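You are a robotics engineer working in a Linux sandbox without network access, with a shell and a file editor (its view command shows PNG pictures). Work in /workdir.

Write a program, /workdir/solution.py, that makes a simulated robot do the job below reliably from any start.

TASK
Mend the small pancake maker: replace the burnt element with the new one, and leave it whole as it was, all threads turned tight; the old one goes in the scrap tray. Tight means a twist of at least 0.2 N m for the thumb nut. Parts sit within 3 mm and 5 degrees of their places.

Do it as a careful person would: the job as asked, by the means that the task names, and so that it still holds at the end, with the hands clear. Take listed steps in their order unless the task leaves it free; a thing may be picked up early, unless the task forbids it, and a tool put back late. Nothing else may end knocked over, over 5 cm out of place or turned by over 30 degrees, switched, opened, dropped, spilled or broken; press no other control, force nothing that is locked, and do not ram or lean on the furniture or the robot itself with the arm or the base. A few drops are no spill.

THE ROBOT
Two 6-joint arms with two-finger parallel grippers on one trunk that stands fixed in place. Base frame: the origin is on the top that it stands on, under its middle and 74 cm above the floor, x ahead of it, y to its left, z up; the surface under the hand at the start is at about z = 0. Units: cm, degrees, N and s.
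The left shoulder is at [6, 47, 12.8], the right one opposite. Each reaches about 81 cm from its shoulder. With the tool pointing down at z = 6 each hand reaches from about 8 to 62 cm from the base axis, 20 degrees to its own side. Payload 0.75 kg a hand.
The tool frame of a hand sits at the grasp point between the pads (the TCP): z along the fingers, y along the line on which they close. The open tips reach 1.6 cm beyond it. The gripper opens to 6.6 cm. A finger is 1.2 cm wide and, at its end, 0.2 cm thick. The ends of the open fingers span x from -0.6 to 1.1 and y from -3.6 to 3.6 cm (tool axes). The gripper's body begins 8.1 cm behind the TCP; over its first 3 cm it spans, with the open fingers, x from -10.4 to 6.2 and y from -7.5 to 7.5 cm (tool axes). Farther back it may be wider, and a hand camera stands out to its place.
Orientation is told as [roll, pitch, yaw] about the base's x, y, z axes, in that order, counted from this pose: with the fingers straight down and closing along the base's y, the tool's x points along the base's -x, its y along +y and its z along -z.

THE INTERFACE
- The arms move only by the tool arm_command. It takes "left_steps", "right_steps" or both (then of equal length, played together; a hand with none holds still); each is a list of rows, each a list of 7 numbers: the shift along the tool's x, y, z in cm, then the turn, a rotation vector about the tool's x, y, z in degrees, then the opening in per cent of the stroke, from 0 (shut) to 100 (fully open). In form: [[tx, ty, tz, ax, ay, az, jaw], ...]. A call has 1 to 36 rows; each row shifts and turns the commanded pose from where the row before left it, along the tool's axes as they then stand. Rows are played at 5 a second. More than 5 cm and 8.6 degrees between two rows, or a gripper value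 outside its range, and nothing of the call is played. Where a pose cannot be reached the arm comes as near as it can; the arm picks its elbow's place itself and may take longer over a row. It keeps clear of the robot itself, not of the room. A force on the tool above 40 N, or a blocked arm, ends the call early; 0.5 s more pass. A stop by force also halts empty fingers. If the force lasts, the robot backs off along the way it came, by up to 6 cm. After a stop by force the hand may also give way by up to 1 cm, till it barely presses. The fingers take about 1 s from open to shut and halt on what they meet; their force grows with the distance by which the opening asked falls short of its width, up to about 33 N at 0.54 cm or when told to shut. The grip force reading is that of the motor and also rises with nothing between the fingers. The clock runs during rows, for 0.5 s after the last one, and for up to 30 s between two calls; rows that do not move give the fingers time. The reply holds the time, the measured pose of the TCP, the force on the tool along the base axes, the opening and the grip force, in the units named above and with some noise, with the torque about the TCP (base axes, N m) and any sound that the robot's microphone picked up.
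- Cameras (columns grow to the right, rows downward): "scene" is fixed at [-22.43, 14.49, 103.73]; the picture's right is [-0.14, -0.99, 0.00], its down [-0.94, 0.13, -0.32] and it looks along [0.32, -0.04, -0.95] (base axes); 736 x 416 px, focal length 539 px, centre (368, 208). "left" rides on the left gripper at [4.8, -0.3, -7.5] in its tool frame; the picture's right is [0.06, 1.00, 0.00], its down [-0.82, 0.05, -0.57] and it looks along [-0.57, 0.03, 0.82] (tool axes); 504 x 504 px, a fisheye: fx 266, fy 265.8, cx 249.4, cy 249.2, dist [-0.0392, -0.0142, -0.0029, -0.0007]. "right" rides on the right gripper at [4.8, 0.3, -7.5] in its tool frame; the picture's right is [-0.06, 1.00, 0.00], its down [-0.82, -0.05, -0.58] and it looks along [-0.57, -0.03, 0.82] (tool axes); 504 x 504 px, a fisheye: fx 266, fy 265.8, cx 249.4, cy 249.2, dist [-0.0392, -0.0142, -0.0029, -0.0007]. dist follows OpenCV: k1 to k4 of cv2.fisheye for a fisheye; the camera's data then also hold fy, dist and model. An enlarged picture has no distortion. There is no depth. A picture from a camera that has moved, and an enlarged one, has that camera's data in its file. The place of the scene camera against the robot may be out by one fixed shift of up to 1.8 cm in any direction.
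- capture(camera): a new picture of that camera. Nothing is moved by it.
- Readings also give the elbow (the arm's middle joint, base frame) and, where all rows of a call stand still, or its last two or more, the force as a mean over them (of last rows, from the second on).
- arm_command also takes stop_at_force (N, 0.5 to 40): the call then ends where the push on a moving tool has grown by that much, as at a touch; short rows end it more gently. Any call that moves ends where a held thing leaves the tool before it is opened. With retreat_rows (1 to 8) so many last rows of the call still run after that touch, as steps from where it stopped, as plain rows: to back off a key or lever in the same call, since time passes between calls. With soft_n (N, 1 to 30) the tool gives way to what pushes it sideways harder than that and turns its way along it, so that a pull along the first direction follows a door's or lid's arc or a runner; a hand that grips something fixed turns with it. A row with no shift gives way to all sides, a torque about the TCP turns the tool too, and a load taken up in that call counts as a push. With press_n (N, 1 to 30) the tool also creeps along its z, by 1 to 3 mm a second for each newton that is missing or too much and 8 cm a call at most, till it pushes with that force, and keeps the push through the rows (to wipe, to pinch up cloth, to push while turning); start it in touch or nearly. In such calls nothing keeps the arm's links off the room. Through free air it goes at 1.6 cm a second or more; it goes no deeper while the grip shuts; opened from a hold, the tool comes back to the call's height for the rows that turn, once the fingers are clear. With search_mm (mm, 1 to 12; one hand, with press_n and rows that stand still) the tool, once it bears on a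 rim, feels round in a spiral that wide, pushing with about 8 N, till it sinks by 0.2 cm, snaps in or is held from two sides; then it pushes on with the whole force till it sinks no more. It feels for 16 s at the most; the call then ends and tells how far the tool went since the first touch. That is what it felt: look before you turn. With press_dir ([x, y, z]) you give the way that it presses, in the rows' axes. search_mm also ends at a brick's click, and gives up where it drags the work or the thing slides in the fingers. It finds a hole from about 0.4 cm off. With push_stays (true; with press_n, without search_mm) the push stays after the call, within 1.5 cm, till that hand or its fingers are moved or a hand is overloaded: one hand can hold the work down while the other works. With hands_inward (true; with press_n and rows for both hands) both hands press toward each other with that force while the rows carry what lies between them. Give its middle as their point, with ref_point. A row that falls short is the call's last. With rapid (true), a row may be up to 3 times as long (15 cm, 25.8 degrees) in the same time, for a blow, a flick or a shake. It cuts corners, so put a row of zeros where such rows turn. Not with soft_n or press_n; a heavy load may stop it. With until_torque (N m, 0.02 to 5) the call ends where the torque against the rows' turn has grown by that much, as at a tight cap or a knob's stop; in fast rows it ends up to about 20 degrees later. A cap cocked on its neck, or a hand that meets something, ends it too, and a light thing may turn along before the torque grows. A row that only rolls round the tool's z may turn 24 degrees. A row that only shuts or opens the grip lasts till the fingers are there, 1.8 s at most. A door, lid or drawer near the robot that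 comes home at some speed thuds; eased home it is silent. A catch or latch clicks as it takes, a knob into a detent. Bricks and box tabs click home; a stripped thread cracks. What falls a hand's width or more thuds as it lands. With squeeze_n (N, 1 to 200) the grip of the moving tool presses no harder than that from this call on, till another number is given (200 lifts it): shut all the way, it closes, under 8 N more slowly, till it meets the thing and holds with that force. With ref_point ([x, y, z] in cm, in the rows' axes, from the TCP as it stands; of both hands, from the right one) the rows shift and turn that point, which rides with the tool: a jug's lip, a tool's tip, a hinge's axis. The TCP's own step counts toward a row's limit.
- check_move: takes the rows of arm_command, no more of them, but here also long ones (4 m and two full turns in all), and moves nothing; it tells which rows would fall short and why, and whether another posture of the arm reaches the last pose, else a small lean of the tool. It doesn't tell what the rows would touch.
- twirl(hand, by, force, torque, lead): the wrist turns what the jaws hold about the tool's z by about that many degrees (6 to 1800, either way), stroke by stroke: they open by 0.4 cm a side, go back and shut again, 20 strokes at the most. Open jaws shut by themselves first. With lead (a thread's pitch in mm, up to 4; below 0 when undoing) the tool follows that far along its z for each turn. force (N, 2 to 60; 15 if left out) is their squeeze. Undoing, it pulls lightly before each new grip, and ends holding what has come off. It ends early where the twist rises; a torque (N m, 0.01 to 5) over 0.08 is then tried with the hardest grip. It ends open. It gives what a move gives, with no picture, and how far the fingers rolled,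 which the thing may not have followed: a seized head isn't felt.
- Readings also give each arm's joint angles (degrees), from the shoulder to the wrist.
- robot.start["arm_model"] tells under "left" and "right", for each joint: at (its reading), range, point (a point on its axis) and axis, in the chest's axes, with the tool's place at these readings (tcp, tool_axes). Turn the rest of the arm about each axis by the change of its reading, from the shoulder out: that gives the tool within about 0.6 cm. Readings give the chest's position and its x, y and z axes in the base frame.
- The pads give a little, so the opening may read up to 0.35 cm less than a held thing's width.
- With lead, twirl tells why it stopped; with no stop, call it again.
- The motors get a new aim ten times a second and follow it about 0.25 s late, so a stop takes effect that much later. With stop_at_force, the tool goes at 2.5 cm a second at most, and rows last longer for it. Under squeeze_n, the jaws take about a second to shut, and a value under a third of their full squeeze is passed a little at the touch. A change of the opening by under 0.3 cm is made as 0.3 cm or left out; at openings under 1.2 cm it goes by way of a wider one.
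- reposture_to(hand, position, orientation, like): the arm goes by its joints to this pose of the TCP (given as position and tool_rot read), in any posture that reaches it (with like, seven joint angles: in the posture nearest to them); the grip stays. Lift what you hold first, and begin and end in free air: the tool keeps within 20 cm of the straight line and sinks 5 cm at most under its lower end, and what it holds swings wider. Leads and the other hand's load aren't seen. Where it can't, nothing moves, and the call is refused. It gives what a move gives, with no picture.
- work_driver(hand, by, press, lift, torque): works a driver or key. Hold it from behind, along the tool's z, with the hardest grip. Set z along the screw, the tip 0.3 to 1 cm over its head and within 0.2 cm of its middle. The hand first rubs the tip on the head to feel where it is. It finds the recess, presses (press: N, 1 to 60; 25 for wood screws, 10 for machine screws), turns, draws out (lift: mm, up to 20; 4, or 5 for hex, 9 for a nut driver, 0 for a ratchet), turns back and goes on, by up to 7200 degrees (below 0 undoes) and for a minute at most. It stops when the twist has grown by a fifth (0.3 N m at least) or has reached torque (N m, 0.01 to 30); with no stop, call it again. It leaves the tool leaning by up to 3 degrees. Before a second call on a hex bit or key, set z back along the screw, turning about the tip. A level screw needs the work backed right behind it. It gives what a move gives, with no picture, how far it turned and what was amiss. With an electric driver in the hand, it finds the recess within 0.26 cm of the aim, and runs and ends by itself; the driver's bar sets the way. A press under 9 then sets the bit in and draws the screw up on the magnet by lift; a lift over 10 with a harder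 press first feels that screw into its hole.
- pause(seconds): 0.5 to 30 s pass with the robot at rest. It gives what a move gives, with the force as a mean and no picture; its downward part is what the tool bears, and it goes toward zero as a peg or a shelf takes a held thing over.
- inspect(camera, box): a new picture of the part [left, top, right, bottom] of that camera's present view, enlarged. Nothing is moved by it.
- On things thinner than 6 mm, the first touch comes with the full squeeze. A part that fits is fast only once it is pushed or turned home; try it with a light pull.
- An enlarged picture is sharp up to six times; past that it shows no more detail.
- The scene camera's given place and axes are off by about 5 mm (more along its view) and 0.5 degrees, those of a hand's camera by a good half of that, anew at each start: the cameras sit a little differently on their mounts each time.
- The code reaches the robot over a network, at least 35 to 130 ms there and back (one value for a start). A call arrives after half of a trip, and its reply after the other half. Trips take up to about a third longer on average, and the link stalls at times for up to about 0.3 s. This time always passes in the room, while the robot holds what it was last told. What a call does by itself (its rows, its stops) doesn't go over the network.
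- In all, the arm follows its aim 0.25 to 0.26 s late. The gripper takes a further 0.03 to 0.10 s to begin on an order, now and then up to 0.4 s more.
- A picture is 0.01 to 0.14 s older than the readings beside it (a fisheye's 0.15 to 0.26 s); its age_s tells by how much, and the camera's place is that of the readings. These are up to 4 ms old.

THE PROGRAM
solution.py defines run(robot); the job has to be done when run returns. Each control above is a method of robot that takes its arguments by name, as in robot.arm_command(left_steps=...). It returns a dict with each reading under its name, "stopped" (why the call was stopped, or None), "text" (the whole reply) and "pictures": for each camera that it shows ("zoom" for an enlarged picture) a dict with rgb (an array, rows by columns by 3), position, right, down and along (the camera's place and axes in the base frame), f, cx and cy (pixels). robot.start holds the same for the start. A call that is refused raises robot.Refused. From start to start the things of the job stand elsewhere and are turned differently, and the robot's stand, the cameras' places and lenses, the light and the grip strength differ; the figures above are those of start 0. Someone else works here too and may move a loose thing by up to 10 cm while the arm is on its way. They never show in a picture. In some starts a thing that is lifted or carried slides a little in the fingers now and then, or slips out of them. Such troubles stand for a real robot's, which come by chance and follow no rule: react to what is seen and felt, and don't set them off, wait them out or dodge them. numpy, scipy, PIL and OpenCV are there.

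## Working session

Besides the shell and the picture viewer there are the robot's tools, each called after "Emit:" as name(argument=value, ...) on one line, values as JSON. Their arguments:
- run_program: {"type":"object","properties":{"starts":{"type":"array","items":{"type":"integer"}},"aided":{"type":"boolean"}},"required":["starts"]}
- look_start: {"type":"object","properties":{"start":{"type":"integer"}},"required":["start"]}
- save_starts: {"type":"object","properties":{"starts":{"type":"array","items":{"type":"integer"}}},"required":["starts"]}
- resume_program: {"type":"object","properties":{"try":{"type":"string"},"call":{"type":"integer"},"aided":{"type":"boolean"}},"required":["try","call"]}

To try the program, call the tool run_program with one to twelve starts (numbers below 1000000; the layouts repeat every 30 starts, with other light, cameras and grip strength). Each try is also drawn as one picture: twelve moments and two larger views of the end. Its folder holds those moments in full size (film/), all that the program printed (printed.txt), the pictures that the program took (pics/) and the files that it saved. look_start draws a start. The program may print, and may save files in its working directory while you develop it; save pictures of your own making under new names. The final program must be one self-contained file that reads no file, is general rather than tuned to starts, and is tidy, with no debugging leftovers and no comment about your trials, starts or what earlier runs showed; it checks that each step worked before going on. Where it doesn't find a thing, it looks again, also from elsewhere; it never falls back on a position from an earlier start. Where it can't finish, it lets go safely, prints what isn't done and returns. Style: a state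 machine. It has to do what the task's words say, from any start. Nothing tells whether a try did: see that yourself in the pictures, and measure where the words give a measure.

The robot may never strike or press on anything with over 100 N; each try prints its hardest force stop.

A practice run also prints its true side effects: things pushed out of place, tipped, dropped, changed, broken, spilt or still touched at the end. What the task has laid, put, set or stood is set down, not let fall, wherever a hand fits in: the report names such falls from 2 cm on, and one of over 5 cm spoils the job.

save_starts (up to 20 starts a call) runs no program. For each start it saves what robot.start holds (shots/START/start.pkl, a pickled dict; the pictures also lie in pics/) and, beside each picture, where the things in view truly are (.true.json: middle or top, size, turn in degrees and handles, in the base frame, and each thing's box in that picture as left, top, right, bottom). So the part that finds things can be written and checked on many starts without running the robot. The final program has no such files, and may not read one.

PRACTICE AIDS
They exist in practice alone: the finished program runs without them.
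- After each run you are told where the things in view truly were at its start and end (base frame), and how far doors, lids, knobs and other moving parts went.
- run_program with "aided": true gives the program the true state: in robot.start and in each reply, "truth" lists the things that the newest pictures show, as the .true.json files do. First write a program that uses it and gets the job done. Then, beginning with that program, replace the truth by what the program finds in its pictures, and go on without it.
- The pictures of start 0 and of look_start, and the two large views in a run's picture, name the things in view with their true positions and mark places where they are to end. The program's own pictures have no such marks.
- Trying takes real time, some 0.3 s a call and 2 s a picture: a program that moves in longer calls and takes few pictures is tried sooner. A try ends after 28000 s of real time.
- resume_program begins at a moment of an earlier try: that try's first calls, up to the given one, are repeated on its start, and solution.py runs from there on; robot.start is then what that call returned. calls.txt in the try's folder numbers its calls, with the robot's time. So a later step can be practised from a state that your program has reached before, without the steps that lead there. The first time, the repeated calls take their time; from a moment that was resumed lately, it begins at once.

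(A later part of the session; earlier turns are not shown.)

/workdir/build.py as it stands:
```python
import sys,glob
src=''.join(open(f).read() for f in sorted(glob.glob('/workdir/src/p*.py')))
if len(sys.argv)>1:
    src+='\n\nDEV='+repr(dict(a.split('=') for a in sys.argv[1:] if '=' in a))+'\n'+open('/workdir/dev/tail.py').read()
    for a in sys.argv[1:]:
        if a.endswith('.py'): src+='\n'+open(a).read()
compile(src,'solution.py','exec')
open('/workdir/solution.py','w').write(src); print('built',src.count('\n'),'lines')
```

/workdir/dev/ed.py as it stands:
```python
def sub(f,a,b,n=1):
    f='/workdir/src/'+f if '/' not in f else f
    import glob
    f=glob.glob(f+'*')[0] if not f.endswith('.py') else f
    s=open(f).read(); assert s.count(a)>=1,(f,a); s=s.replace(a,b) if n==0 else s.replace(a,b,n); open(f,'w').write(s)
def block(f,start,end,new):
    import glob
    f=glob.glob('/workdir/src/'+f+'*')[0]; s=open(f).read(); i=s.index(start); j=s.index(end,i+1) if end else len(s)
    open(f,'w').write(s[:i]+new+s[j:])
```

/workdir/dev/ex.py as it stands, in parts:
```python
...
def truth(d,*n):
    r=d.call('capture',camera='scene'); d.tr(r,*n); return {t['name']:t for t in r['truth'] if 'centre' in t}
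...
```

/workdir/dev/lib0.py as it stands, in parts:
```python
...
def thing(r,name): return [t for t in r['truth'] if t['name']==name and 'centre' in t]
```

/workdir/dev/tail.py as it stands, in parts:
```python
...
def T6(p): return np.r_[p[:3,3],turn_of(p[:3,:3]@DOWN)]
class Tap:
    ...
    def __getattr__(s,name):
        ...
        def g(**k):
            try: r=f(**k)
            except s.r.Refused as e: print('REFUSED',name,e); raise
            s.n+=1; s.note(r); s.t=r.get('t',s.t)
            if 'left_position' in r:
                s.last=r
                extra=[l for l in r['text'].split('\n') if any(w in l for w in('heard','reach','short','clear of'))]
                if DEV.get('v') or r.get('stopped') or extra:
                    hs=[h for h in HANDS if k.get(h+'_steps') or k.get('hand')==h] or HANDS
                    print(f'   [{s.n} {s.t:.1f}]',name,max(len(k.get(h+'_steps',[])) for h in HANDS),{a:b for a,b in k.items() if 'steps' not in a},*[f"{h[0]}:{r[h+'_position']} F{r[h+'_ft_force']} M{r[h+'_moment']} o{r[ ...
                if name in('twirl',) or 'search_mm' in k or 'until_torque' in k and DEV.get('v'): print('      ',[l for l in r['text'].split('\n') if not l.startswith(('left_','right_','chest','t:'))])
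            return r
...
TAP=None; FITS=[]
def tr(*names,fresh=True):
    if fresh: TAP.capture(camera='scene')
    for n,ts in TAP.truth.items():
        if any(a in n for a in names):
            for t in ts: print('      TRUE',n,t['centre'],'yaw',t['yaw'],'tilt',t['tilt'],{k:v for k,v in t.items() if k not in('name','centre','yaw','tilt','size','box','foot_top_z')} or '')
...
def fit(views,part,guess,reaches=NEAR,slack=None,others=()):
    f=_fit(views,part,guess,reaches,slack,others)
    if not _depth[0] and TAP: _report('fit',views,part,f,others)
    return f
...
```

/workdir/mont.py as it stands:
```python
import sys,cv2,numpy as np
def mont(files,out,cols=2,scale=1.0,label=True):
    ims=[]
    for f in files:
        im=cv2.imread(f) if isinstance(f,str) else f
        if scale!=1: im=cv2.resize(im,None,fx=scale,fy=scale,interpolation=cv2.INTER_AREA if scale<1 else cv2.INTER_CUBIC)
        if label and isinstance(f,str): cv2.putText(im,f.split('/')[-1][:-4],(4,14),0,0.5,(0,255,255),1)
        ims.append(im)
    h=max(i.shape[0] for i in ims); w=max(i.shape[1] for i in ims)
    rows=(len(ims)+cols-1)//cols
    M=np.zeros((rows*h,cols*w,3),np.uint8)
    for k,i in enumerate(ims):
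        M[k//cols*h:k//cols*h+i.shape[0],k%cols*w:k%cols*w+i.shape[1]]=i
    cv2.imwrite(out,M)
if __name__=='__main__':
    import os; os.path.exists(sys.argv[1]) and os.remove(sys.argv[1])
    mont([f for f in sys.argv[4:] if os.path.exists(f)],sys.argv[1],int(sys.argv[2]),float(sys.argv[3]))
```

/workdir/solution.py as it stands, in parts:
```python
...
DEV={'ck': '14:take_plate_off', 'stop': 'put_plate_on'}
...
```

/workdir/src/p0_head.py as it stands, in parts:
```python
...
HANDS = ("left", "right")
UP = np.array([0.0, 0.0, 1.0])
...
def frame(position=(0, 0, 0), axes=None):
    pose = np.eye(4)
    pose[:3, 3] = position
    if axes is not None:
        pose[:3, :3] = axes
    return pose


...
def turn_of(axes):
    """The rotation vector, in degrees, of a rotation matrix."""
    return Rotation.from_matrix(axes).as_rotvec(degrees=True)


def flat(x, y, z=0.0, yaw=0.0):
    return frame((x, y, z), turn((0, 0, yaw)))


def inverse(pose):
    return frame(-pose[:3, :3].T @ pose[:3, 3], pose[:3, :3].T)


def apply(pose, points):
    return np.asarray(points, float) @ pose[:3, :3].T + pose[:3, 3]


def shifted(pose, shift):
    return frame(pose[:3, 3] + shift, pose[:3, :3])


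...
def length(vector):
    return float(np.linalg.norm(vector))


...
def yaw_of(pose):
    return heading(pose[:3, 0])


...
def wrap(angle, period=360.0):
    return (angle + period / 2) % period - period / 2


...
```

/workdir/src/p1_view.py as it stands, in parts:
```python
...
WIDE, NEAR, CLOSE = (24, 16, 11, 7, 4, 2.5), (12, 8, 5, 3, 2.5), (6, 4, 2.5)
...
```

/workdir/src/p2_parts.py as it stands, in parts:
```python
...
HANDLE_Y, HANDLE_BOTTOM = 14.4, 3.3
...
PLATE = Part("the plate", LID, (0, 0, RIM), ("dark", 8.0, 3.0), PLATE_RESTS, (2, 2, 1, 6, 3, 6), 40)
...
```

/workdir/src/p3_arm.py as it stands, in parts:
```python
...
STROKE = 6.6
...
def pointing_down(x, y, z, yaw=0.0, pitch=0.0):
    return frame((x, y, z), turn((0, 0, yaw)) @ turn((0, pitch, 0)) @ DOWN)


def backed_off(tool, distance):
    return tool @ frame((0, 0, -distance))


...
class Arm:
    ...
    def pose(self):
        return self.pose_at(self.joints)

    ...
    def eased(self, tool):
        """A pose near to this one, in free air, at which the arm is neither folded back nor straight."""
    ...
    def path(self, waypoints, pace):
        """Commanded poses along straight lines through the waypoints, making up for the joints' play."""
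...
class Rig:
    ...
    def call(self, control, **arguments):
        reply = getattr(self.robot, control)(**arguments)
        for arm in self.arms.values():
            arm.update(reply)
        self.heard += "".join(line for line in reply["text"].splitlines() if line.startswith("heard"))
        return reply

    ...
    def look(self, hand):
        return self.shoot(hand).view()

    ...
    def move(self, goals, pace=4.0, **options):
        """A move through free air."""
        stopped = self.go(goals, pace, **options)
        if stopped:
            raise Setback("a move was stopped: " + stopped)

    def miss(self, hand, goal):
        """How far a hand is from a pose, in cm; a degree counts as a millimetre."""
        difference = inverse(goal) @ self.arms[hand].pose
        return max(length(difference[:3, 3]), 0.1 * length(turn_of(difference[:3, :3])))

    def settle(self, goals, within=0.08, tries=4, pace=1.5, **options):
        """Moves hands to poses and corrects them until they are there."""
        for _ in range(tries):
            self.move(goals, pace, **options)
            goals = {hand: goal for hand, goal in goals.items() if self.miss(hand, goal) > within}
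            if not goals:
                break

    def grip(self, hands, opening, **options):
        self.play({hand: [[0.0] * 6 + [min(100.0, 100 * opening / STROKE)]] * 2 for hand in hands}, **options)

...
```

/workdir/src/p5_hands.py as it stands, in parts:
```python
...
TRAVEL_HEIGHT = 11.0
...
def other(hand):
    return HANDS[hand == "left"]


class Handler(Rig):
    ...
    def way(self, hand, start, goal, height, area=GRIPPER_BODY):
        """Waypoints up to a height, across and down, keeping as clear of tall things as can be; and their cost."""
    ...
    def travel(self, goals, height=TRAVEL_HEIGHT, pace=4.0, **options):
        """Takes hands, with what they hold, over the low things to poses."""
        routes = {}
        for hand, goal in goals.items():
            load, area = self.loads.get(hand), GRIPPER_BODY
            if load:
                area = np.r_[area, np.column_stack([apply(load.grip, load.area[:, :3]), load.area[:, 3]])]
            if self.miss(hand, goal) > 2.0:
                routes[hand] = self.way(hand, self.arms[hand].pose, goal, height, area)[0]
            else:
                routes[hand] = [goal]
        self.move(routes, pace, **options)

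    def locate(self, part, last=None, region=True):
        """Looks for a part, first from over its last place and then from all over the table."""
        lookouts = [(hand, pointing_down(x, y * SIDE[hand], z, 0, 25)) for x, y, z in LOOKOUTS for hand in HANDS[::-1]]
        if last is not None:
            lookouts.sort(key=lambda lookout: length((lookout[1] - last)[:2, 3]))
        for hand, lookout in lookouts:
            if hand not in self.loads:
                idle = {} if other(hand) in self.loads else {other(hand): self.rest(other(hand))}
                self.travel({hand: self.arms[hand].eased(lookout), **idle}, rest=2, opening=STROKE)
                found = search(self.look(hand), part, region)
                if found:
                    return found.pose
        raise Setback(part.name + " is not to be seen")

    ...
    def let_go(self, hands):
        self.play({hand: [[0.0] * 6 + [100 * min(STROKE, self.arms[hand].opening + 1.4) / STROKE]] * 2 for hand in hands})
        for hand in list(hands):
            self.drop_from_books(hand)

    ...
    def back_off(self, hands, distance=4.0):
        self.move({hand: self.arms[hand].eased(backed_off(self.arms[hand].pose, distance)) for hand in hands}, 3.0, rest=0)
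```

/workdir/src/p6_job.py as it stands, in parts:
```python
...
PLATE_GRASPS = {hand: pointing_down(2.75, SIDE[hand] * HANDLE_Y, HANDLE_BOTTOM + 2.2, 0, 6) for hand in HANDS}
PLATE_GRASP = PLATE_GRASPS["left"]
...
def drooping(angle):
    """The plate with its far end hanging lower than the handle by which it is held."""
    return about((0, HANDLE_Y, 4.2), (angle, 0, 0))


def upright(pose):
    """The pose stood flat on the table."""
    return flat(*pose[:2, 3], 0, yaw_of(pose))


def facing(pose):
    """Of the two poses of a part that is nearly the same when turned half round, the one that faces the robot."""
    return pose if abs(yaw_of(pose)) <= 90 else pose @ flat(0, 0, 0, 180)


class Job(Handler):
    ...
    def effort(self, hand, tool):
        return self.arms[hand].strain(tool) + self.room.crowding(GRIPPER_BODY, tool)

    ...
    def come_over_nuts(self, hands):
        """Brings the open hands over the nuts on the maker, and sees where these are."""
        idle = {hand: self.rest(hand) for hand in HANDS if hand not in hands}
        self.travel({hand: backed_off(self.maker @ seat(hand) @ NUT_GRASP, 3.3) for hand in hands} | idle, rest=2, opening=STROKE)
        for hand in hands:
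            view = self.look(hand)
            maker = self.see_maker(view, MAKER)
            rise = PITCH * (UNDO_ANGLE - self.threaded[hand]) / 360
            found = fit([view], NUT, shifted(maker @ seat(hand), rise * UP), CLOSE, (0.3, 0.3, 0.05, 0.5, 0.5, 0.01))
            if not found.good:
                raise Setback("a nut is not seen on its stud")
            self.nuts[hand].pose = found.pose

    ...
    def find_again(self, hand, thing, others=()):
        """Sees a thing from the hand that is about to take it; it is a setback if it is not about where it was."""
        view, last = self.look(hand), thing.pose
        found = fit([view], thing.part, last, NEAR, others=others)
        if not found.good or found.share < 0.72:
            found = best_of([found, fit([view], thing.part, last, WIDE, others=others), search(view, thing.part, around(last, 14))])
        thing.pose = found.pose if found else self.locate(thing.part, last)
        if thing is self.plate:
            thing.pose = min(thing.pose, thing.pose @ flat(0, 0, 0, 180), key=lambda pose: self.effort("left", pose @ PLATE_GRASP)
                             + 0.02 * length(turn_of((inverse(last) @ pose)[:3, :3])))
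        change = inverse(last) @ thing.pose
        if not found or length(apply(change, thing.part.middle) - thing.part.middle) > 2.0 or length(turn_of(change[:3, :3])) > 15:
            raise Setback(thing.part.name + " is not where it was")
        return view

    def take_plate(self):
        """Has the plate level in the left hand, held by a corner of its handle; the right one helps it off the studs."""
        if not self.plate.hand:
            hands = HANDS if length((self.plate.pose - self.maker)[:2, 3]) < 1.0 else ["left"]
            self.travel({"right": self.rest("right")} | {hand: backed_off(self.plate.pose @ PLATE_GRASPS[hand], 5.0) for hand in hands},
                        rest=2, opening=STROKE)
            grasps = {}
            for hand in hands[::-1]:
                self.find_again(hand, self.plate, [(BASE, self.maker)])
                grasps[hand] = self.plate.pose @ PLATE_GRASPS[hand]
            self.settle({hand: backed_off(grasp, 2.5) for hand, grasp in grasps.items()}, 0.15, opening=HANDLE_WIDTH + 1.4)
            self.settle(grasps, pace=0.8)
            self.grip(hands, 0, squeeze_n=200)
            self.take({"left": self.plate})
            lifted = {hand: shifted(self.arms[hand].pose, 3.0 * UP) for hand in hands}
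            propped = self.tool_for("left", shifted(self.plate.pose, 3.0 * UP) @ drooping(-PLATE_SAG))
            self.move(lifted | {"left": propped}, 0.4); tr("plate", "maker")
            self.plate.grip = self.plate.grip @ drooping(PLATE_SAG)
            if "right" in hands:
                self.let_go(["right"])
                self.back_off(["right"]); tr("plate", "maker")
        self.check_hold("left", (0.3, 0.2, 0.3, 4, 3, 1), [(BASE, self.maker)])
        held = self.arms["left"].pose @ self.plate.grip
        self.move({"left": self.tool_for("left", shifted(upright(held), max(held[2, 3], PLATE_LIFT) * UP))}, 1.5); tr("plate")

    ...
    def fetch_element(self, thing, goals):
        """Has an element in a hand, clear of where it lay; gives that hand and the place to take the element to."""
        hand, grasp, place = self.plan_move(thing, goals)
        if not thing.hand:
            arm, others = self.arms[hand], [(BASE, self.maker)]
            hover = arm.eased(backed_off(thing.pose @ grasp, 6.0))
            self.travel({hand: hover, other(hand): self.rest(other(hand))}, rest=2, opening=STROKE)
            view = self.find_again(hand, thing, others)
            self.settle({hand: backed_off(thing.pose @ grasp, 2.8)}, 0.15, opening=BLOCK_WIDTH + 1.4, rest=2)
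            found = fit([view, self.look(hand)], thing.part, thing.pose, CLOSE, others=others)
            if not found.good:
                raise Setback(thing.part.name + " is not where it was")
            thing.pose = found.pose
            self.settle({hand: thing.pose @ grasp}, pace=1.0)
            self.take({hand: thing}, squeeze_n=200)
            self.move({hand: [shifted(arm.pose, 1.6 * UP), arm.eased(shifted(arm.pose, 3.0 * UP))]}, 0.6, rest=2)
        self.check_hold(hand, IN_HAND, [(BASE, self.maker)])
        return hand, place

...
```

```bash
cd /workdir; python3 - <<'EOF'
import sys; sys.path.insert(0,'dev')
from ed import *
sub('p6','''        if thing is self.plate:
            thing.pose = min(thing.pose, thing.pose @ flat(0, 0, 0, 180), key=lambda pose: self.effort("left", pose @ PLATE_GRASP)
                             + 0.02 * length(turn_of((inverse(last) @ pose)[:3, :3])))
''','''        if thing is self.plate:
            thing.pose = facing(thing.pose, yaw_of(last))
''')
sub('p6','''def facing(pose):
    """Of the two poses of a part that is nearly the same when turned half round, the one that faces the robot."""
    return pose if abs(yaw_of(pose)) <= 90 else''','''def facing(pose, yaw=0.0):
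    """Of the two poses of a part that is nearly the same when turned half round, the one nearer to a yaw."""
    return pose if abs(wrap(yaw_of(pose) - yaw)) <= 90 else''')
sub('p5','''        """Takes hands, with what they hold, over the low things to poses."""
        routes = {}
''','''        """Takes hands, with what they hold, over the low things to poses; an idle hand makes way first."""
        for hand in HANDS:
            if hand not in goals and hand not in self.loads and self.miss(hand, self.rest(hand)) > 5.0:
                self.move({hand: self.way(hand, self.arms[hand].pose, self.rest(hand), TRAVEL_HEIGHT)[0]}, rest=0)
        routes = {}
''')
sub('p5','''                idle = {} if other(hand) in self.loads else {other(hand): self.rest(other(hand))}
                self.travel({hand: self.arms[hand].eased(lookout), **idle}, rest=2''','''                self.travel({hand: self.arms[hand].eased(lookout)}, rest=2''')
sub('p6','''        idle = {hand: self.rest(hand) for hand in HANDS if hand not in hands}
''','')
sub('p6','for hand in hands} | idle, rest=2','for hand in hands}, rest=2')
sub('p6','''self.travel({"right": self.rest("right")} | {hand: backed_off(self.plate.pose @ PLATE_GRASPS[hand], 5.0) for hand in hands},
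                        rest=2, opening=STROKE)''','''self.travel({hand: backed_off(self.plate.pose @ PLATE_GRASPS[hand], 5.0) for hand in hands}, rest=2, opening=STROKE)''')
sub('p6','self.travel({hand: hover, other(hand): self.rest(other(hand))}, rest=2','self.travel({hand: hover}, rest=2')
sub('dev/tail.py',"(r.get('stopped') or '')[:60],extra or '')","(r.get('stopped') or '')[:90],[e[:110] for e in extra] or '')")
EOF
python3 build.py ck=14:take_plate_off stop=put_plate_on
```

```text
built 1544 lines
```

Emit:
resume_program(try="014_start18", call=60, aided=true)

```text
start 18: the program ran to its end; ended at 290 s after 113 calls; force stops 0; side effects: none; picture: runs/024_start18/film.png
truly, at the start (base frame, cm): well plate middle [27.0, 11.0, 4.2], turned -90.0 degrees; new element middle [6.7, -22.5, 1.5], turned -59.0 degrees; thumb nut middle [27.0, 21.4, 6.0], turned -90.0 degrees; thumb nut middle [27.0, 0.6, 6.0], turned -90.0 degrees; scrap tray top [37.0, -16.5, 0.4], turned -90.0 degrees; leaflet middle [51.8, 19.7, 13.3], turned -84.0 degrees; scrap tray middle [37.0, -16.5, 1.8], turned -90.0 degrees; card insert middle [20.0, -16.0, 1.4], turned -90.0 degrees; small pancake maker middle [26.8, 11.0, 2.9], turned -90.0 degrees
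truly, at the end (base frame, cm): well plate middle [12.9, 25.1, 0.9], turned -150.0 degrees; new element middle [26.7, 10.9, 2.9], turned -91.0 degrees; thumb nut middle [31.1, 35.0, 1.1], turned -163.0 degrees; thumb nut middle [32.9, -1.1, 1.1], turned 176.0 degrees; burnt element middle [37.2, -16.7, 1.9], turned 90.0 degrees; scrap tray top [37.0, -16.5, 0.4], turned -90.0 degrees; small pancake maker middle [26.7, 10.9, 2.9], turned -90.0 degrees; card insert middle [20.0, -16.0, 1.4], turned -90.0 degrees; scrap tray middle [37.0, -16.5, 1.8], turned -90.0 degrees; leaflet middle [51.8, 19.7, 13.3], turned -84.0 degrees
  0.95,   -1.36,   25.84,   10.71, -132.96]))]
   (138) fit NEW: [  14.42    0.64   -1.31   25.69    8.39 -133.51] mid [13.43 -0.2   2.05] share 0.89 n 241
   (143) fit NEW: [  14.43    0.66   -1.31   26.06    8.2  -133.23] mid [13.42 -0.19  2.04] share 0.88 n 440
   (148) fit NEW: [  14.59    0.78    1.22   26.72   11.07 -133.  ] mid [13.61 -0.2   4.54] share 0.86 n 163
== plug_in at call 148 t 255
   (150) fit BASE: [26.72 11.13  0.01 -0.01  0.25 -1.03] mid [26.74 11.13  4.49] share 0.93 n 174
   (150) fit NEW_INSIDE: [26.56 11.14  3.3  -0.6   1.11 -0.36] mid [26.63 11.17  6.9 ] share 0.49 n 92
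rel [-0.18  0.    3.28 -0.6   0.85  0.67]
   (152) fit BASE: [26.72 11.15  0.02  0.    0.25 -1.  ] mid [26.74 11.15  4.5 ] share 0.89 n 151
   (152) fit NEW_INSIDE: [26.59 11.11  2.22 -0.31 -0.   -1.18] mid [26.59 11.13  5.82] share 0.45 n 84
rel [-0.14 -0.04  2.2  -0.31 -0.26 -0.18]
   (154) fit BASE: [26.75 11.14  0.02 -0.03  0.26 -0.95] mid [26.77 11.14  4.5 ] share 0.90 n 145
   (154) fit NEW_INSIDE: [26.73 11.05  1.79 -0.52  0.29 -1.66] mid [26.75 11.08  5.39] share 0.42 n 80
rel [-0.03 -0.09  1.76 -0.49  0.03 -0.72]
down 1.0 [-0.05  0.02  0.96 -0.07  0.    0.18] [ 0.3 -1.   2. ]
down 0.6 [-0.04  0.03  0.58  0.13 -0.11 -0.09] [ 0.2 -1.   1. ]
down 0.3 [-0.11  0.01  0.32  0.03  0.18 -0.08] [ 1.  -0.3  0.2]
== press_home at call 160 t 274
   (162) fit BASE: [26.71 11.11  0.01 -0.08  0.29 -1.04] mid [26.73 11.12  4.49] share 0.84 n 189
   (162) fit NEW_INSIDE: [26.68 11.15  0.24  0.4   0.42 -1.17] mid [26.71 11.13  3.84] share 0.30 n 71
proud 0.23571363766020711
      TRUE new element [26.7, 10.9, 3.1] yaw -91.0 tilt 0 
      166 left [27.21 11.06  6.34 -0.13 -0.01 -1.17] F [-0.7  1.  12.2] M [0.26 0.18 0.01] o 1.98
      167 left [27.21 11.03  6.34 -0.44 -0.22 -1.26] F [-2.1  3.7 20.4] M [0.37 0.27 0.03] o 2.05
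      168 left [27.21 11.02  6.33 -0.53 -0.32 -1.26] F [-3.   6.4 21.6] M [0.44 0.35 0.07] o 2.08
   [169 286.4] arm_command 4 {} l:[27.66, 10.94, 5.71] F[-3.3, 6.9, 24.3] M[0.46, 0.29, 0.02] o2.08  ['heard: snap']
      169 left [27.17 11.05  6.21 -0.53 -0.32 -1.25] F [-3.3  6.9 24.3] M [0.46 0.29 0.02] o 2.08
   (171) fit BASE: [26.71 11.13  0.01 -0.1   0.29 -1.  ] mid [26.73 11.14  4.49] share 0.88 n 170
   (171) fit NEW_INSIDE: [26.68 11.13  0.12 -0.01  0.4  -1.49] mid [26.71 11.13  3.72] share 0.32 n 73
proud 0.1095601741297183
      TRUE new element [26.7, 10.9, 2.9] yaw -91.0 tilt 0 
== put_plate_on at call 173 t 290
END call 173 t 290.0 real 274
```

```bash
cd /workdir; cut -c1-170 runs/024_start18/printed.txt | head -90
```

```text
resumed /workdir/runs/014_start18/ck_060_take_plate_off.pkl
== take_plate_off at call 60 t 118
   (62) fit PLATE: [26.71 11.   -0.26 -0.87 -0.35 -1.18] mid [26.68 11.07  4.22] share 0.86 n 89
   (63) fit PLATE: [26.62 11.38 -0.92  4.18 -0.42 -1.03] mid [26.59 11.06  3.55] share 0.95 n 88
      TRUE well plate [26.8, 10.9, 6.9] yaw -90.0 tilt 1 
      TRUE small pancake maker [26.7, 10.9, 2.9] yaw -90.0 tilt 0 
      TRUE well plate [26.9, 11.0, 6.1] yaw -91.0 tilt 13 
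      TRUE small pancake maker [26.7, 10.9, 2.9] yaw -90.0 tilt 0 
   (78) fit PLATE: [26.71 11.41  1.63  3.01 -3.58 -1.52] mid [26.42 11.18  6.1 ] share 0.79 n 70
      TRUE well plate [27.3, 11.5, 7.3] yaw -91.0 tilt 12 
   (83) fit PLATE: [ 12.73  25.22  -1.85  -1.2   -0.91 -61.5 ] mid [12.72 25.34  2.63] share 0.48 n 42 BAD
   (83) fit PLATE: [ 12.93  25.02  -2.01  -2.57  -5.4  -61.83] mid [12.68 25.39  2.44] share 0.59 n 54
      TRUE well plate [12.9, 25.1, 1.9] yaw -151.0 tilt 13 
      TRUE well plate [12.9, 25.1, 1.0] yaw -150.0 tilt 3 
      86 left [ 26.54  30.17   2.67   6.57  13.84 -58.15] F [-1.8  1.5  2.7] M [ 0.16 -0.06 -0.03] o 2.39
== scrap_old at call 88 t 150
plans [(np.float64(35.1), 'left', array([ 12.  ,   1.35,  -1.36,  17.26,  17.26, -88.79])), (np.float64(149.9), 'right', array([ 37.98, -16.6 ,  -0.96, -34.22,   0.19, 17
   (90) fit OLD: [26.69 11.09 -0.01  0.32  0.69 -1.09] mid [26.73 11.07  3.59] share 0.93 n 236
   (92) fit OLD: [26.72 11.1   0.    0.28  0.43 -1.05] mid [26.75 11.08  3.6 ] share 0.92 n 449
   [95 164.1] arm_command 9 {} l:[27.6, 10.98, 7.18] F[1.0, -0.2, -3.5] M[-0.06, -0.09, -0.02] o4.12  ['heard: pop']
   (96) fit OLD: [26.7  11.13  2.85  0.26  0.66 -1.5 ] mid [26.74 11.12  6.45] share 0.88 n 167
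   (98) fit OLD: [ 12.32   1.12  -0.24  17.66  17.02 -88.73] mid [12.29 -0.23  3.1 ] share 0.87 n 164
== scrap_old at call 101 t 173
plans [(np.float64(12.0), 'left', array([ 12.95,  -0.95,  -1.36, -25.84,  10.71, 132.96])), (np.float64(0.0), 'right', array([ 37.98, -16.6 ,  -0.96, -34.22,   0.19, 176.
   (104) fit OLD: [ 11.54   1.3   -1.41  17.28  17.93 -88.61] mid [11.57 -0.08  1.91] share 0.85 n 230
   (106) fit OLD: [ 11.55   1.32  -1.43  17.27  17.94 -88.61] mid [11.58 -0.05  1.89] share 0.84 n 421
   (113) fit OLD: [ 11.59   1.24   1.26  16.8   17.38 -88.56] mid [11.62 -0.1   4.6 ] share 0.98 n 185
   (115) fit OLD: [ 37.75 -16.34  -0.01 -33.34  -1.25 175.94] mid [ 36.43 -16.38   3.34] share 0.95 n 182
== fit_new at call 118 t 202
plans [(np.float64(966.0), 'left', array([26.67, 11.2 ,  0.  ,  0.  ,  0.  , -0.62])), (np.float64(35.1), 'right', array([  13.95,    0.95,   -1.36,   25.84,   10.71, -13
   (120) fit NEW: [  5.26 -22.64  -1.2   -5.98  23.14  29.57] mid [  6.52 -21.93   2.1 ] share 0.91 n 224
   (123) fit NEW: [  5.3  -22.61  -1.24  -5.69  22.78  29.61] mid [  6.54 -21.92   2.07] share 0.89 n 415
   (130) fit NEW: [  5.39 -22.68   1.52  -6.11  20.79  30.12] mid [  6.51 -21.99   4.87] share 0.70 n 122
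   (132) fit NEW: [  14.02    0.65   -0.69   26.68   10.   -133.11] mid [13.02 -0.29  2.64] share 0.83 n 144
== fit_new at call 135 t 230
plans [(np.float64(23.0), 'left', array([26.67, 11.2 ,  0.  ,  0.  ,  0.  , -0.62])), (np.float64(35.1), 'right', array([  13.95,    0.95,   -1.36,   25.84,   10.71, -132
   (138) fit NEW: [  14.42    0.64   -1.31   25.69    8.39 -133.51] mid [13.43 -0.2   2.05] share 0.89 n 241
   (143) fit NEW: [  14.43    0.66   -1.31   26.06    8.2  -133.23] mid [13.42 -0.19  2.04] share 0.88 n 440
   (148) fit NEW: [  14.59    0.78    1.22   26.72   11.07 -133.  ] mid [13.61 -0.2   4.54] share 0.86 n 163
== plug_in at call 148 t 255
   (150) fit BASE: [26.72 11.13  0.01 -0.01  0.25 -1.03] mid [26.74 11.13  4.49] share 0.93 n 174
   (150) fit NEW_INSIDE: [26.56 11.14  3.3  -0.6   1.11 -0.36] mid [26.63 11.17  6.9 ] share 0.49 n 92
rel [-0.18  0.    3.28 -0.6   0.85  0.67]
   (152) fit BASE: [26.72 11.15  0.02  0.    0.25 -1.  ] mid [26.74 11.15  4.5 ] share 0.89 n 151
   (152) fit NEW_INSIDE: [26.59 11.11  2.22 -0.31 -0.   -1.18] mid [26.59 11.13  5.82] share 0.45 n 84
rel [-0.14 -0.04  2.2  -0.31 -0.26 -0.18]
   (154) fit BASE: [26.75 11.14  0.02 -0.03  0.26 -0.95] mid [26.77 11.14  4.5 ] share 0.90 n 145
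   (154) fit NEW_INSIDE: [26.73 11.05  1.79 -0.52  0.29 -1.66] mid [26.75 11.08  5.39] share 0.42 n 80
rel [-0.03 -0.09  1.76 -0.49  0.03 -0.72]
down 1.0 [-0.05  0.02  0.96 -0.07  0.    0.18] [ 0.3 -1.   2. ]
down 0.6 [-0.04  0.03  0.58  0.13 -0.11 -0.09] [ 0.2 -1.   1. ]
down 0.3 [-0.11  0.01  0.32  0.03  0.18 -0.08] [ 1.  -0.3  0.2]
== press_home at call 160 t 274
   (162) fit BASE: [26.71 11.11  0.01 -0.08  0.29 -1.04] mid [26.73 11.12  4.49] share 0.84 n 189
   (162) fit NEW_INSIDE: [26.68 11.15  0.24  0.4   0.42 -1.17] mid [26.71 11.13  3.84] share 0.30 n 71
proud 0.23571363766020711
      TRUE new element [26.7, 10.9, 3.1] yaw -91.0 tilt 0 
      166 left [27.21 11.06  6.34 -0.13 -0.01 -1.17] F [-0.7  1.  12.2] M [0.26 0.18 0.01] o 1.98
      167 left [27.21 11.03  6.34 -0.44 -0.22 -1.26] F [-2.1  3.7 20.4] M [0.37 0.27 0.03] o 2.05
      168 left [27.21 11.02  6.33 -0.53 -0.32 -1.26] F [-3.   6.4 21.6] M [0.44 0.35 0.07] o 2.08
   [169 286.4] arm_command 4 {} l:[27.66, 10.94, 5.71] F[-3.3, 6.9, 24.3] M[0.46, 0.29, 0.02] o2.08  ['heard: snap']
      169 left [27.17 11.05  6.21 -0.53 -0.32 -1.25] F [-3.3  6.9 24.3] M [0.46 0.29 0.02] o 2.08
   (171) fit BASE: [26.71 11.13  0.01 -0.1   0.29 -1.  ] mid [26.73 11.14  4.49] share 0.88 n 170
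   (171) fit NEW_INSIDE: [26.68 11.13  0.12 -0.01  0.4  -1.49] mid [26.71 11.13  3.72] share 0.32 n 73
proud 0.1095601741297183
      TRUE new element [26.7, 10.9, 2.9] yaw -91.0 tilt 0 
== put_plate_on at call 173 t 290
END call 173 t 290.0 real 274
```

```bash
cd /workdir; ls runs/024_start18/fits | head -5; ls runs/024_start18/pics | head -24 | tr '\n' ' '; python3 mont.py /tmp/m.png 2 0.8 runs/024_start18/fits/063* runs/024_start18/fits/078* runs/024_start18/fits/083_004* runs/024_start18/fits/062*
```

```text
062_001_PLATE.jpg
063_002_PLATE.jpg
078_003_PLATE.jpg
083_004_PLATE.jpg
083_005_PLATE.jpg
080_scene.json 080_scene.png 082_right.json 082_right.png 083_left.json 083_left.png 096_scene.json 096_scene.png 099_scene.json 099_scene.png 100_left.json 100_left.png 102_scene.json 102_scene.png 105_left.json 105_left.png 106_scene.json 106_scene.png 108_scene.json 108_scene.png 113_left.json 113_left.png 115_left.json 115_left.png 
```

View /tmp/m.png

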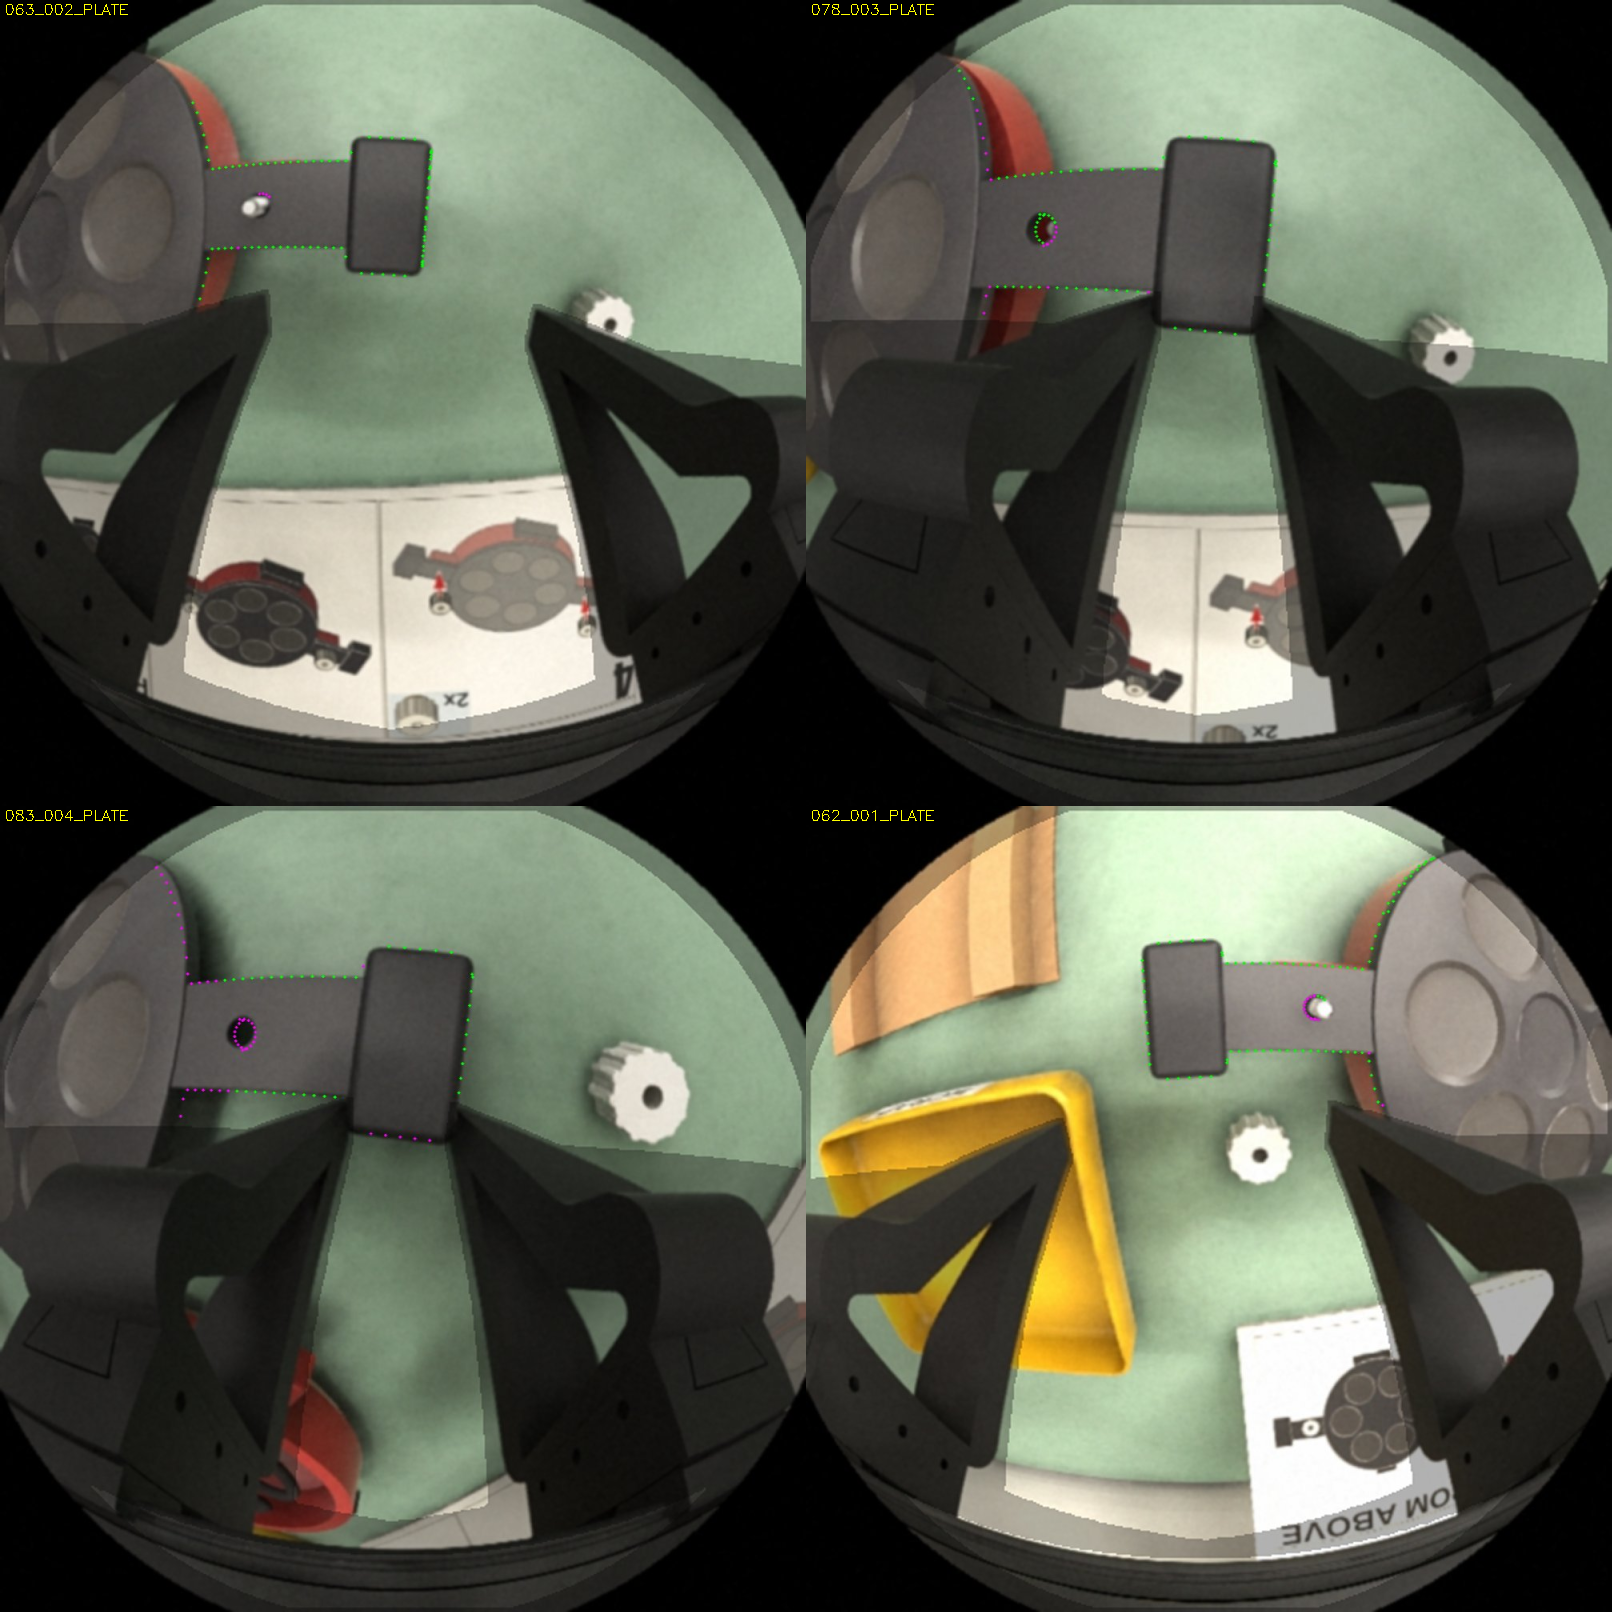

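```bash
cd /workdir; cat > /tmp/t.py <<'EOF'
def dev_scrap_old(self):
    arm=self.arms['left']; H=HANDLE_BOTTOM
    V={'A':pointing_down(2.75,HANDLE_Y,H+2.2,0,6),'B':pointing_down(2.6,HANDLE_Y,H+2.0,0,6),'C':pointing_down(2.7,HANDLE_Y,H+2.0,0,14),'D':pointing_down(2.8,HANDLE_Y,H+2.0,0,25),
       'N':pointing_down(-2.55,HANDLE_Y,H+1.85,0,-28),'E':pointing_down(0,HANDLE_Y+0.35,H+2.05,90,0),'F':pointing_down(0,HANDLE_Y+0.9,H+1.9,90,30)}
    for k in DEV['V']:
        G=V[k]
        self.travel({'left':backed_off(self.plate.pose@PLATE_GRASP,6.0)},rest=2,opening=STROKE)
        f=fit([self.look('left')],PLATE,upright(self.plate.pose)@frame((0,0,-H)),WIDE,(2,2,0.2,0.3,0.3,6)); P=self.plate.pose=f.pose
        try:
            if k in 'EF': self.move({'left':backed_off(P@G,6.0)},3.0)
            self.settle({'left':backed_off(P@G,3.0)},0.1,opening=5.8 if k in 'EF' else 3.6)
            self.settle({'left':P@G},pace=0.6,tries=2); print(k,'at',T6(inverse(P)@arm.pose),'want',T6(G),arm.force)
            self.grip(['left'],0,squeeze_n=200); g0=inverse(arm.pose)@P; print('open',arm.opening,TAP.last['left_grip_force']); tr('plate')
            self.move({'left':shifted(P,5*UP)@drooping(-8)@inverse(g0)},0.6,rest=3)
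            for i in range(2):
                TAP.capture(camera='scene'); t=TAP.truth['well plate'][0]; mid=apply(arm.pose@g0@drooping(8),(0,0,4.2)); dz=t['centre'][2]-mid[2]
                print(k,'SAG roll',round(8-np.degrees(dz/14.4),1),'tilt',t['tilt'],'dxy',P[:2,:2].T@(t['centre']-mid)[:2],'dyaw',round(wrap(t['yaw']+90-yaw_of(P)),1),'open',arm.opening,arm.moment)
                if i==0: self.look('left'); self.call('pause',seconds=6)
            self.move({'left':P@inverse(g0)},0.6,rest=1)
        except Setback as e: print(e)
        self.let_go(['left']); self.back_off(['left'])
EOF
python3 build.py ck=24:088_scrap_old V=ABCDNEF /tmp/t.py
```

```text
built 1566 lines
```

Emit:
resume_program(try="024_start18", call=88, aided=true)

```text
start 18: the program ran to its end; ended at 345 s after 119 calls; force stops 1, the hardest at 50 N; side effects: none; picture: runs/025_start18/film.png
truly, at the start (base frame, cm): well plate middle [27.0, 11.0, 4.2], turned -90.0 degrees; new element middle [6.7, -22.5, 1.5], turned -59.0 degrees; thumb nut middle [27.0, 21.4, 6.0], turned -90.0 degrees; thumb nut middle [27.0, 0.6, 6.0], turned -90.0 degrees; scrap tray top [37.0, -16.5, 0.4], turned -90.0 degrees; leaflet middle [51.8, 19.7, 13.3], turned -84.0 degrees; scrap tray middle [37.0, -16.5, 1.8], turned -90.0 degrees; card insert middle [20.0, -16.0, 1.4], turned -90.0 degrees; small pancake maker middle [26.8, 11.0, 2.9], turned -90.0 degrees
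truly, at the end (base frame, cm): well plate middle [12.8, 25.1, 0.9], turned -153.0 degrees; new element middle [6.7, -22.5, 1.5], turned -59.0 degrees; thumb nut middle [31.1, 35.0, 1.1], turned -163.0 degrees; thumb nut middle [32.9, -1.1, 1.1], turned 176.0 degrees; burnt element middle [26.7, 10.9, 2.9], turned -90.0 degrees; scrap tray top [37.0, -16.5, 0.4], turned -90.0 degrees; card insert middle [20.0, -16.0, 1.4], turned -90.0 degrees; small pancake maker middle [26.7, 10.9, 2.9], turned -90.0 degrees; scrap tray middle [37.0, -16.5, 1.8], turned -90.0 degrees; leaflet middle [51.8, 19.7, 13.3], turned -84.0 degrees
SAG roll 8.7 tilt 19 dxy [0.92 0.14] dyaw 3.1 open 2.48 [ 0.18 -0.6  -0.01]
   (124) fit PLATE: [ 12.72  25.39  -3.24   0.02  -0.02 -61.86] mid [12.72 25.39  1.24] share 0.59 n 75
C at [ 2.77 14.32  5.39 -0.04 13.69 -0.07] want [ 2.7 14.4  5.3  0.  14.   0. ] [ 1.8 -2.  -2. ]
open 2.36 33.5
      TRUE well plate [12.8, 25.1, 0.9] yaw -151.0 tilt 0 
C SAG roll 7.7 tilt 15 dxy [0.26 0.03] dyaw -0.1 open 2.45 [ 0.19 -0.7  -0.04]
C SAG roll 7.8 tilt 15 dxy [0.25 0.02] dyaw 0.9 open 2.45 [ 0.2  -0.61 -0.03]
   (139) fit PLATE: [ 12.62  25.2   -3.24   0.01  -0.01 -62.03] mid [12.62 25.2   1.24] share 0.58 n 72
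D at [ 2.88 14.41  5.31  0.07 24.86 -0.21] want [ 2.8 14.4  5.3  0.  25.   0. ] [-2.9  2.3  0.4]
open 2.36 33.3
      TRUE well plate [12.8, 25.0, 0.9] yaw -151.0 tilt 0 
D SAG roll 7.5 tilt 15 dxy [0.17 0.23] dyaw 1.0 open 2.45 [ 0.17 -0.69 -0.05]
D SAG roll 7.5 tilt 16 dxy [0.18 0.23] dyaw 1.0 open 2.45 [ 0.18 -0.65 -0.06]
   (156) fit PLATE: [ 12.49  25.46  -3.26   0.    -0.01 -63.41] mid [12.49 25.46  1.22] share 0.65 n 85
N at [ -2.42  14.66   5.34   0.32 -28.34  -0.08] want [ -2.55  14.4    5.15   0.   -28.     0.  ] [ 6.4 -2.   5.2]
open 2.36 32.9
      TRUE well plate [13.0, 25.5, 0.9] yaw -153.0 tilt 0 
N SAG roll 1.8 tilt 6 dxy [0.21 0.64] dyaw -1.6 open 2.36 [ 0.29 -0.6   0.04]
N SAG roll 2.1 tilt 6 dxy [0.19 0.63] dyaw -1.6 open 2.36 [ 0.37 -0.59  0.01]
   [171 281.3] arm_command 2 {} l:[23.84, 33.74, 1.66] F[-0.5, 0.5, 3.7] M[-0.01, -0.07, -0.01] o2.91 stopped in row 1 (left hand): the force on the tool passed its limit at 50 N (the readings 
   (174) fit PLATE: [ 12.57  25.28  -3.27   0.    -0.01 -62.63] mid [12.57 25.28  1.21] share 0.61 n 78
E at [ 0.09 14.72  5.29  0.19  0.17 89.81] want [ 0.   14.75  5.35  0.    0.   90.  ] [-1.9  1.  -0.2]
open 4.37 33.4
      TRUE well plate [12.8, 24.9, 0.9] yaw -153.0 tilt 0 
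E SAG roll 17.7 tilt 10 dxy [0.36 0.34] dyaw 0.6 open 4.37 [ 0.12 -0.39 -0.04]
E SAG roll 17.9 tilt 10 dxy [0.41 0.26] dyaw 0.6 open 4.37 [ 0.17 -0.3  -0.05]
   (193) fit PLATE: [ 12.77  25.21  -3.28   0.    -0.01 -62.78] mid [12.77 25.21  1.2 ] share 0.60 n 76
F at [ -0.02  15.29   5.24 -23.61  23.75  87.47] want [  0.    15.3    5.2  -23.51  23.51  87.75] [0.9 1.6 7.3]
open 4.37 32.9
      TRUE well plate [13.0, 24.9, 0.9] yaw -152.0 tilt 0 
F SAG roll 16.6 tilt 9 dxy [0.23 0.21] dyaw -0.2 open 4.37 [ 0.1  -0.4   0.03]
F SAG roll 17.1 tilt 10 dxy [0.13 0.21] dyaw -0.2 open 4.37 [ 0.04 -0.26  0.02]
END call 207 t 345.4 real 222
```

```bash
cd /workdir; grep -v "TRUE" runs/025_start18/printed.txt | cut -c1-190 | head -60
```

```text
resumed /workdir/runs/024_start18/ck_088_scrap_old.pkl
== scrap_old at call 88 t 150
   (90) fit PLATE: [ 12.67  25.3   -3.24   0.01  -0.01 -60.64] mid [12.67 25.3   1.24] share 0.58 n 75
A at [ 2.77 14.37  5.5  -0.18  6.07  0.11] want [ 2.75 14.4   5.5   0.    6.    0.  ] [-1.6  1.3  0.6]
open 2.36 32.3
A SAG roll 9.0 tilt 17 dxy [0.35 0.17] dyaw -0.4 open 2.48 [ 0.16 -0.66 -0.03]
A SAG roll 9.0 tilt 18 dxy [0.35 0.15] dyaw -0.4 open 2.48 [ 0.19 -0.6  -0.03]
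   (106) fit PLATE: [ 12.63  25.46  -3.26   0.01  -0.01 -62.1 ] mid [12.63 25.46  1.22] share 0.57 n 73
B at [ 2.67 14.48  5.28  0.09  6.03 -0.21] want [ 2.6 14.4  5.3  0.   6.   0. ] [-1.9  1.4 -0.8]
open 2.36 32.7
B SAG roll 8.4 tilt 19 dxy [0.95 0.15] dyaw 3.1 open 2.45 [ 0.19 -0.66  0.  ]
B SAG roll 8.7 tilt 19 dxy [0.92 0.14] dyaw 3.1 open 2.48 [ 0.18 -0.6  -0.01]
   (124) fit PLATE: [ 12.72  25.39  -3.24   0.02  -0.02 -61.86] mid [12.72 25.39  1.24] share 0.59 n 75
C at [ 2.77 14.32  5.39 -0.04 13.69 -0.07] want [ 2.7 14.4  5.3  0.  14.   0. ] [ 1.8 -2.  -2. ]
open 2.36 33.5
C SAG roll 7.7 tilt 15 dxy [0.26 0.03] dyaw -0.1 open 2.45 [ 0.19 -0.7  -0.04]
C SAG roll 7.8 tilt 15 dxy [0.25 0.02] dyaw 0.9 open 2.45 [ 0.2  -0.61 -0.03]
   (139) fit PLATE: [ 12.62  25.2   -3.24   0.01  -0.01 -62.03] mid [12.62 25.2   1.24] share 0.58 n 72
D at [ 2.88 14.41  5.31  0.07 24.86 -0.21] want [ 2.8 14.4  5.3  0.  25.   0. ] [-2.9  2.3  0.4]
open 2.36 33.3
D SAG roll 7.5 tilt 15 dxy [0.17 0.23] dyaw 1.0 open 2.45 [ 0.17 -0.69 -0.05]
D SAG roll 7.5 tilt 16 dxy [0.18 0.23] dyaw 1.0 open 2.45 [ 0.18 -0.65 -0.06]
   (156) fit PLATE: [ 12.49  25.46  -3.26   0.    -0.01 -63.41] mid [12.49 25.46  1.22] share 0.65 n 85
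N at [ -2.42  14.66   5.34   0.32 -28.34  -0.08] want [ -2.55  14.4    5.15   0.   -28.     0.  ] [ 6.4 -2.   5.2]
open 2.36 32.9
N SAG roll 1.8 tilt 6 dxy [0.21 0.64] dyaw -1.6 open 2.36 [ 0.29 -0.6   0.04]
N SAG roll 2.1 tilt 6 dxy [0.19 0.63] dyaw -1.6 open 2.36 [ 0.37 -0.59  0.01]
   [171 281.3] arm_command 2 {} l:[23.84, 33.74, 1.66] F[-0.5, 0.5, 3.7] M[-0.01, -0.07, -0.01] o2.91 stopped in row 1 (left hand): the force on the tool passed its limit at 50 N (the readin
   (174) fit PLATE: [ 12.57  25.28  -3.27   0.    -0.01 -62.63] mid [12.57 25.28  1.21] share 0.61 n 78
E at [ 0.09 14.72  5.29  0.19  0.17 89.81] want [ 0.   14.75  5.35  0.    0.   90.  ] [-1.9  1.  -0.2]
open 4.37 33.4
E SAG roll 17.7 tilt 10 dxy [0.36 0.34] dyaw 0.6 open 4.37 [ 0.12 -0.39 -0.04]
E SAG roll 17.9 tilt 10 dxy [0.41 0.26] dyaw 0.6 open 4.37 [ 0.17 -0.3  -0.05]
   (193) fit PLATE: [ 12.77  25.21  -3.28   0.    -0.01 -62.78] mid [12.77 25.21  1.2 ] share 0.60 n 76
F at [ -0.02  15.29   5.24 -23.61  23.75  87.47] want [  0.    15.3    5.2  -23.51  23.51  87.75] [0.9 1.6 7.3]
open 4.37 32.9
F SAG roll 16.6 tilt 9 dxy [0.23 0.21] dyaw -0.2 open 4.37 [ 0.1  -0.4   0.03]
F SAG roll 17.1 tilt 10 dxy [0.13 0.21] dyaw -0.2 open 4.37 [ 0.04 -0.26  0.02]
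END call 207 t 345.4 real 222
```

```bash
cd /workdir; ls runs/025_start18/pics/*left.png | tr '\n' ' '; python3 mont.py /tmp/m.png 2 1.3 $(ls runs/025_start18/pics/*left.png | sed -n '8p;10p')
```

```text
runs/025_start18/pics/115_left.png runs/025_start18/pics/125_left.png runs/025_start18/pics/132_left.png runs/025_start18/pics/144_left.png runs/025_start18/pics/151_left.png runs/025_start18/pics/160_left.png runs/025_start18/pics/167_left.png runs/025_start18/pics/178_left.png runs/025_start18/pics/185_left.png runs/025_start18/pics/197_left.png runs/025_start18/pics/204_left.png runs/025_start18/pics/217_left.png runs/025_start18/pics/224_left.png runs/025_start18/pics/234_left.png 
```

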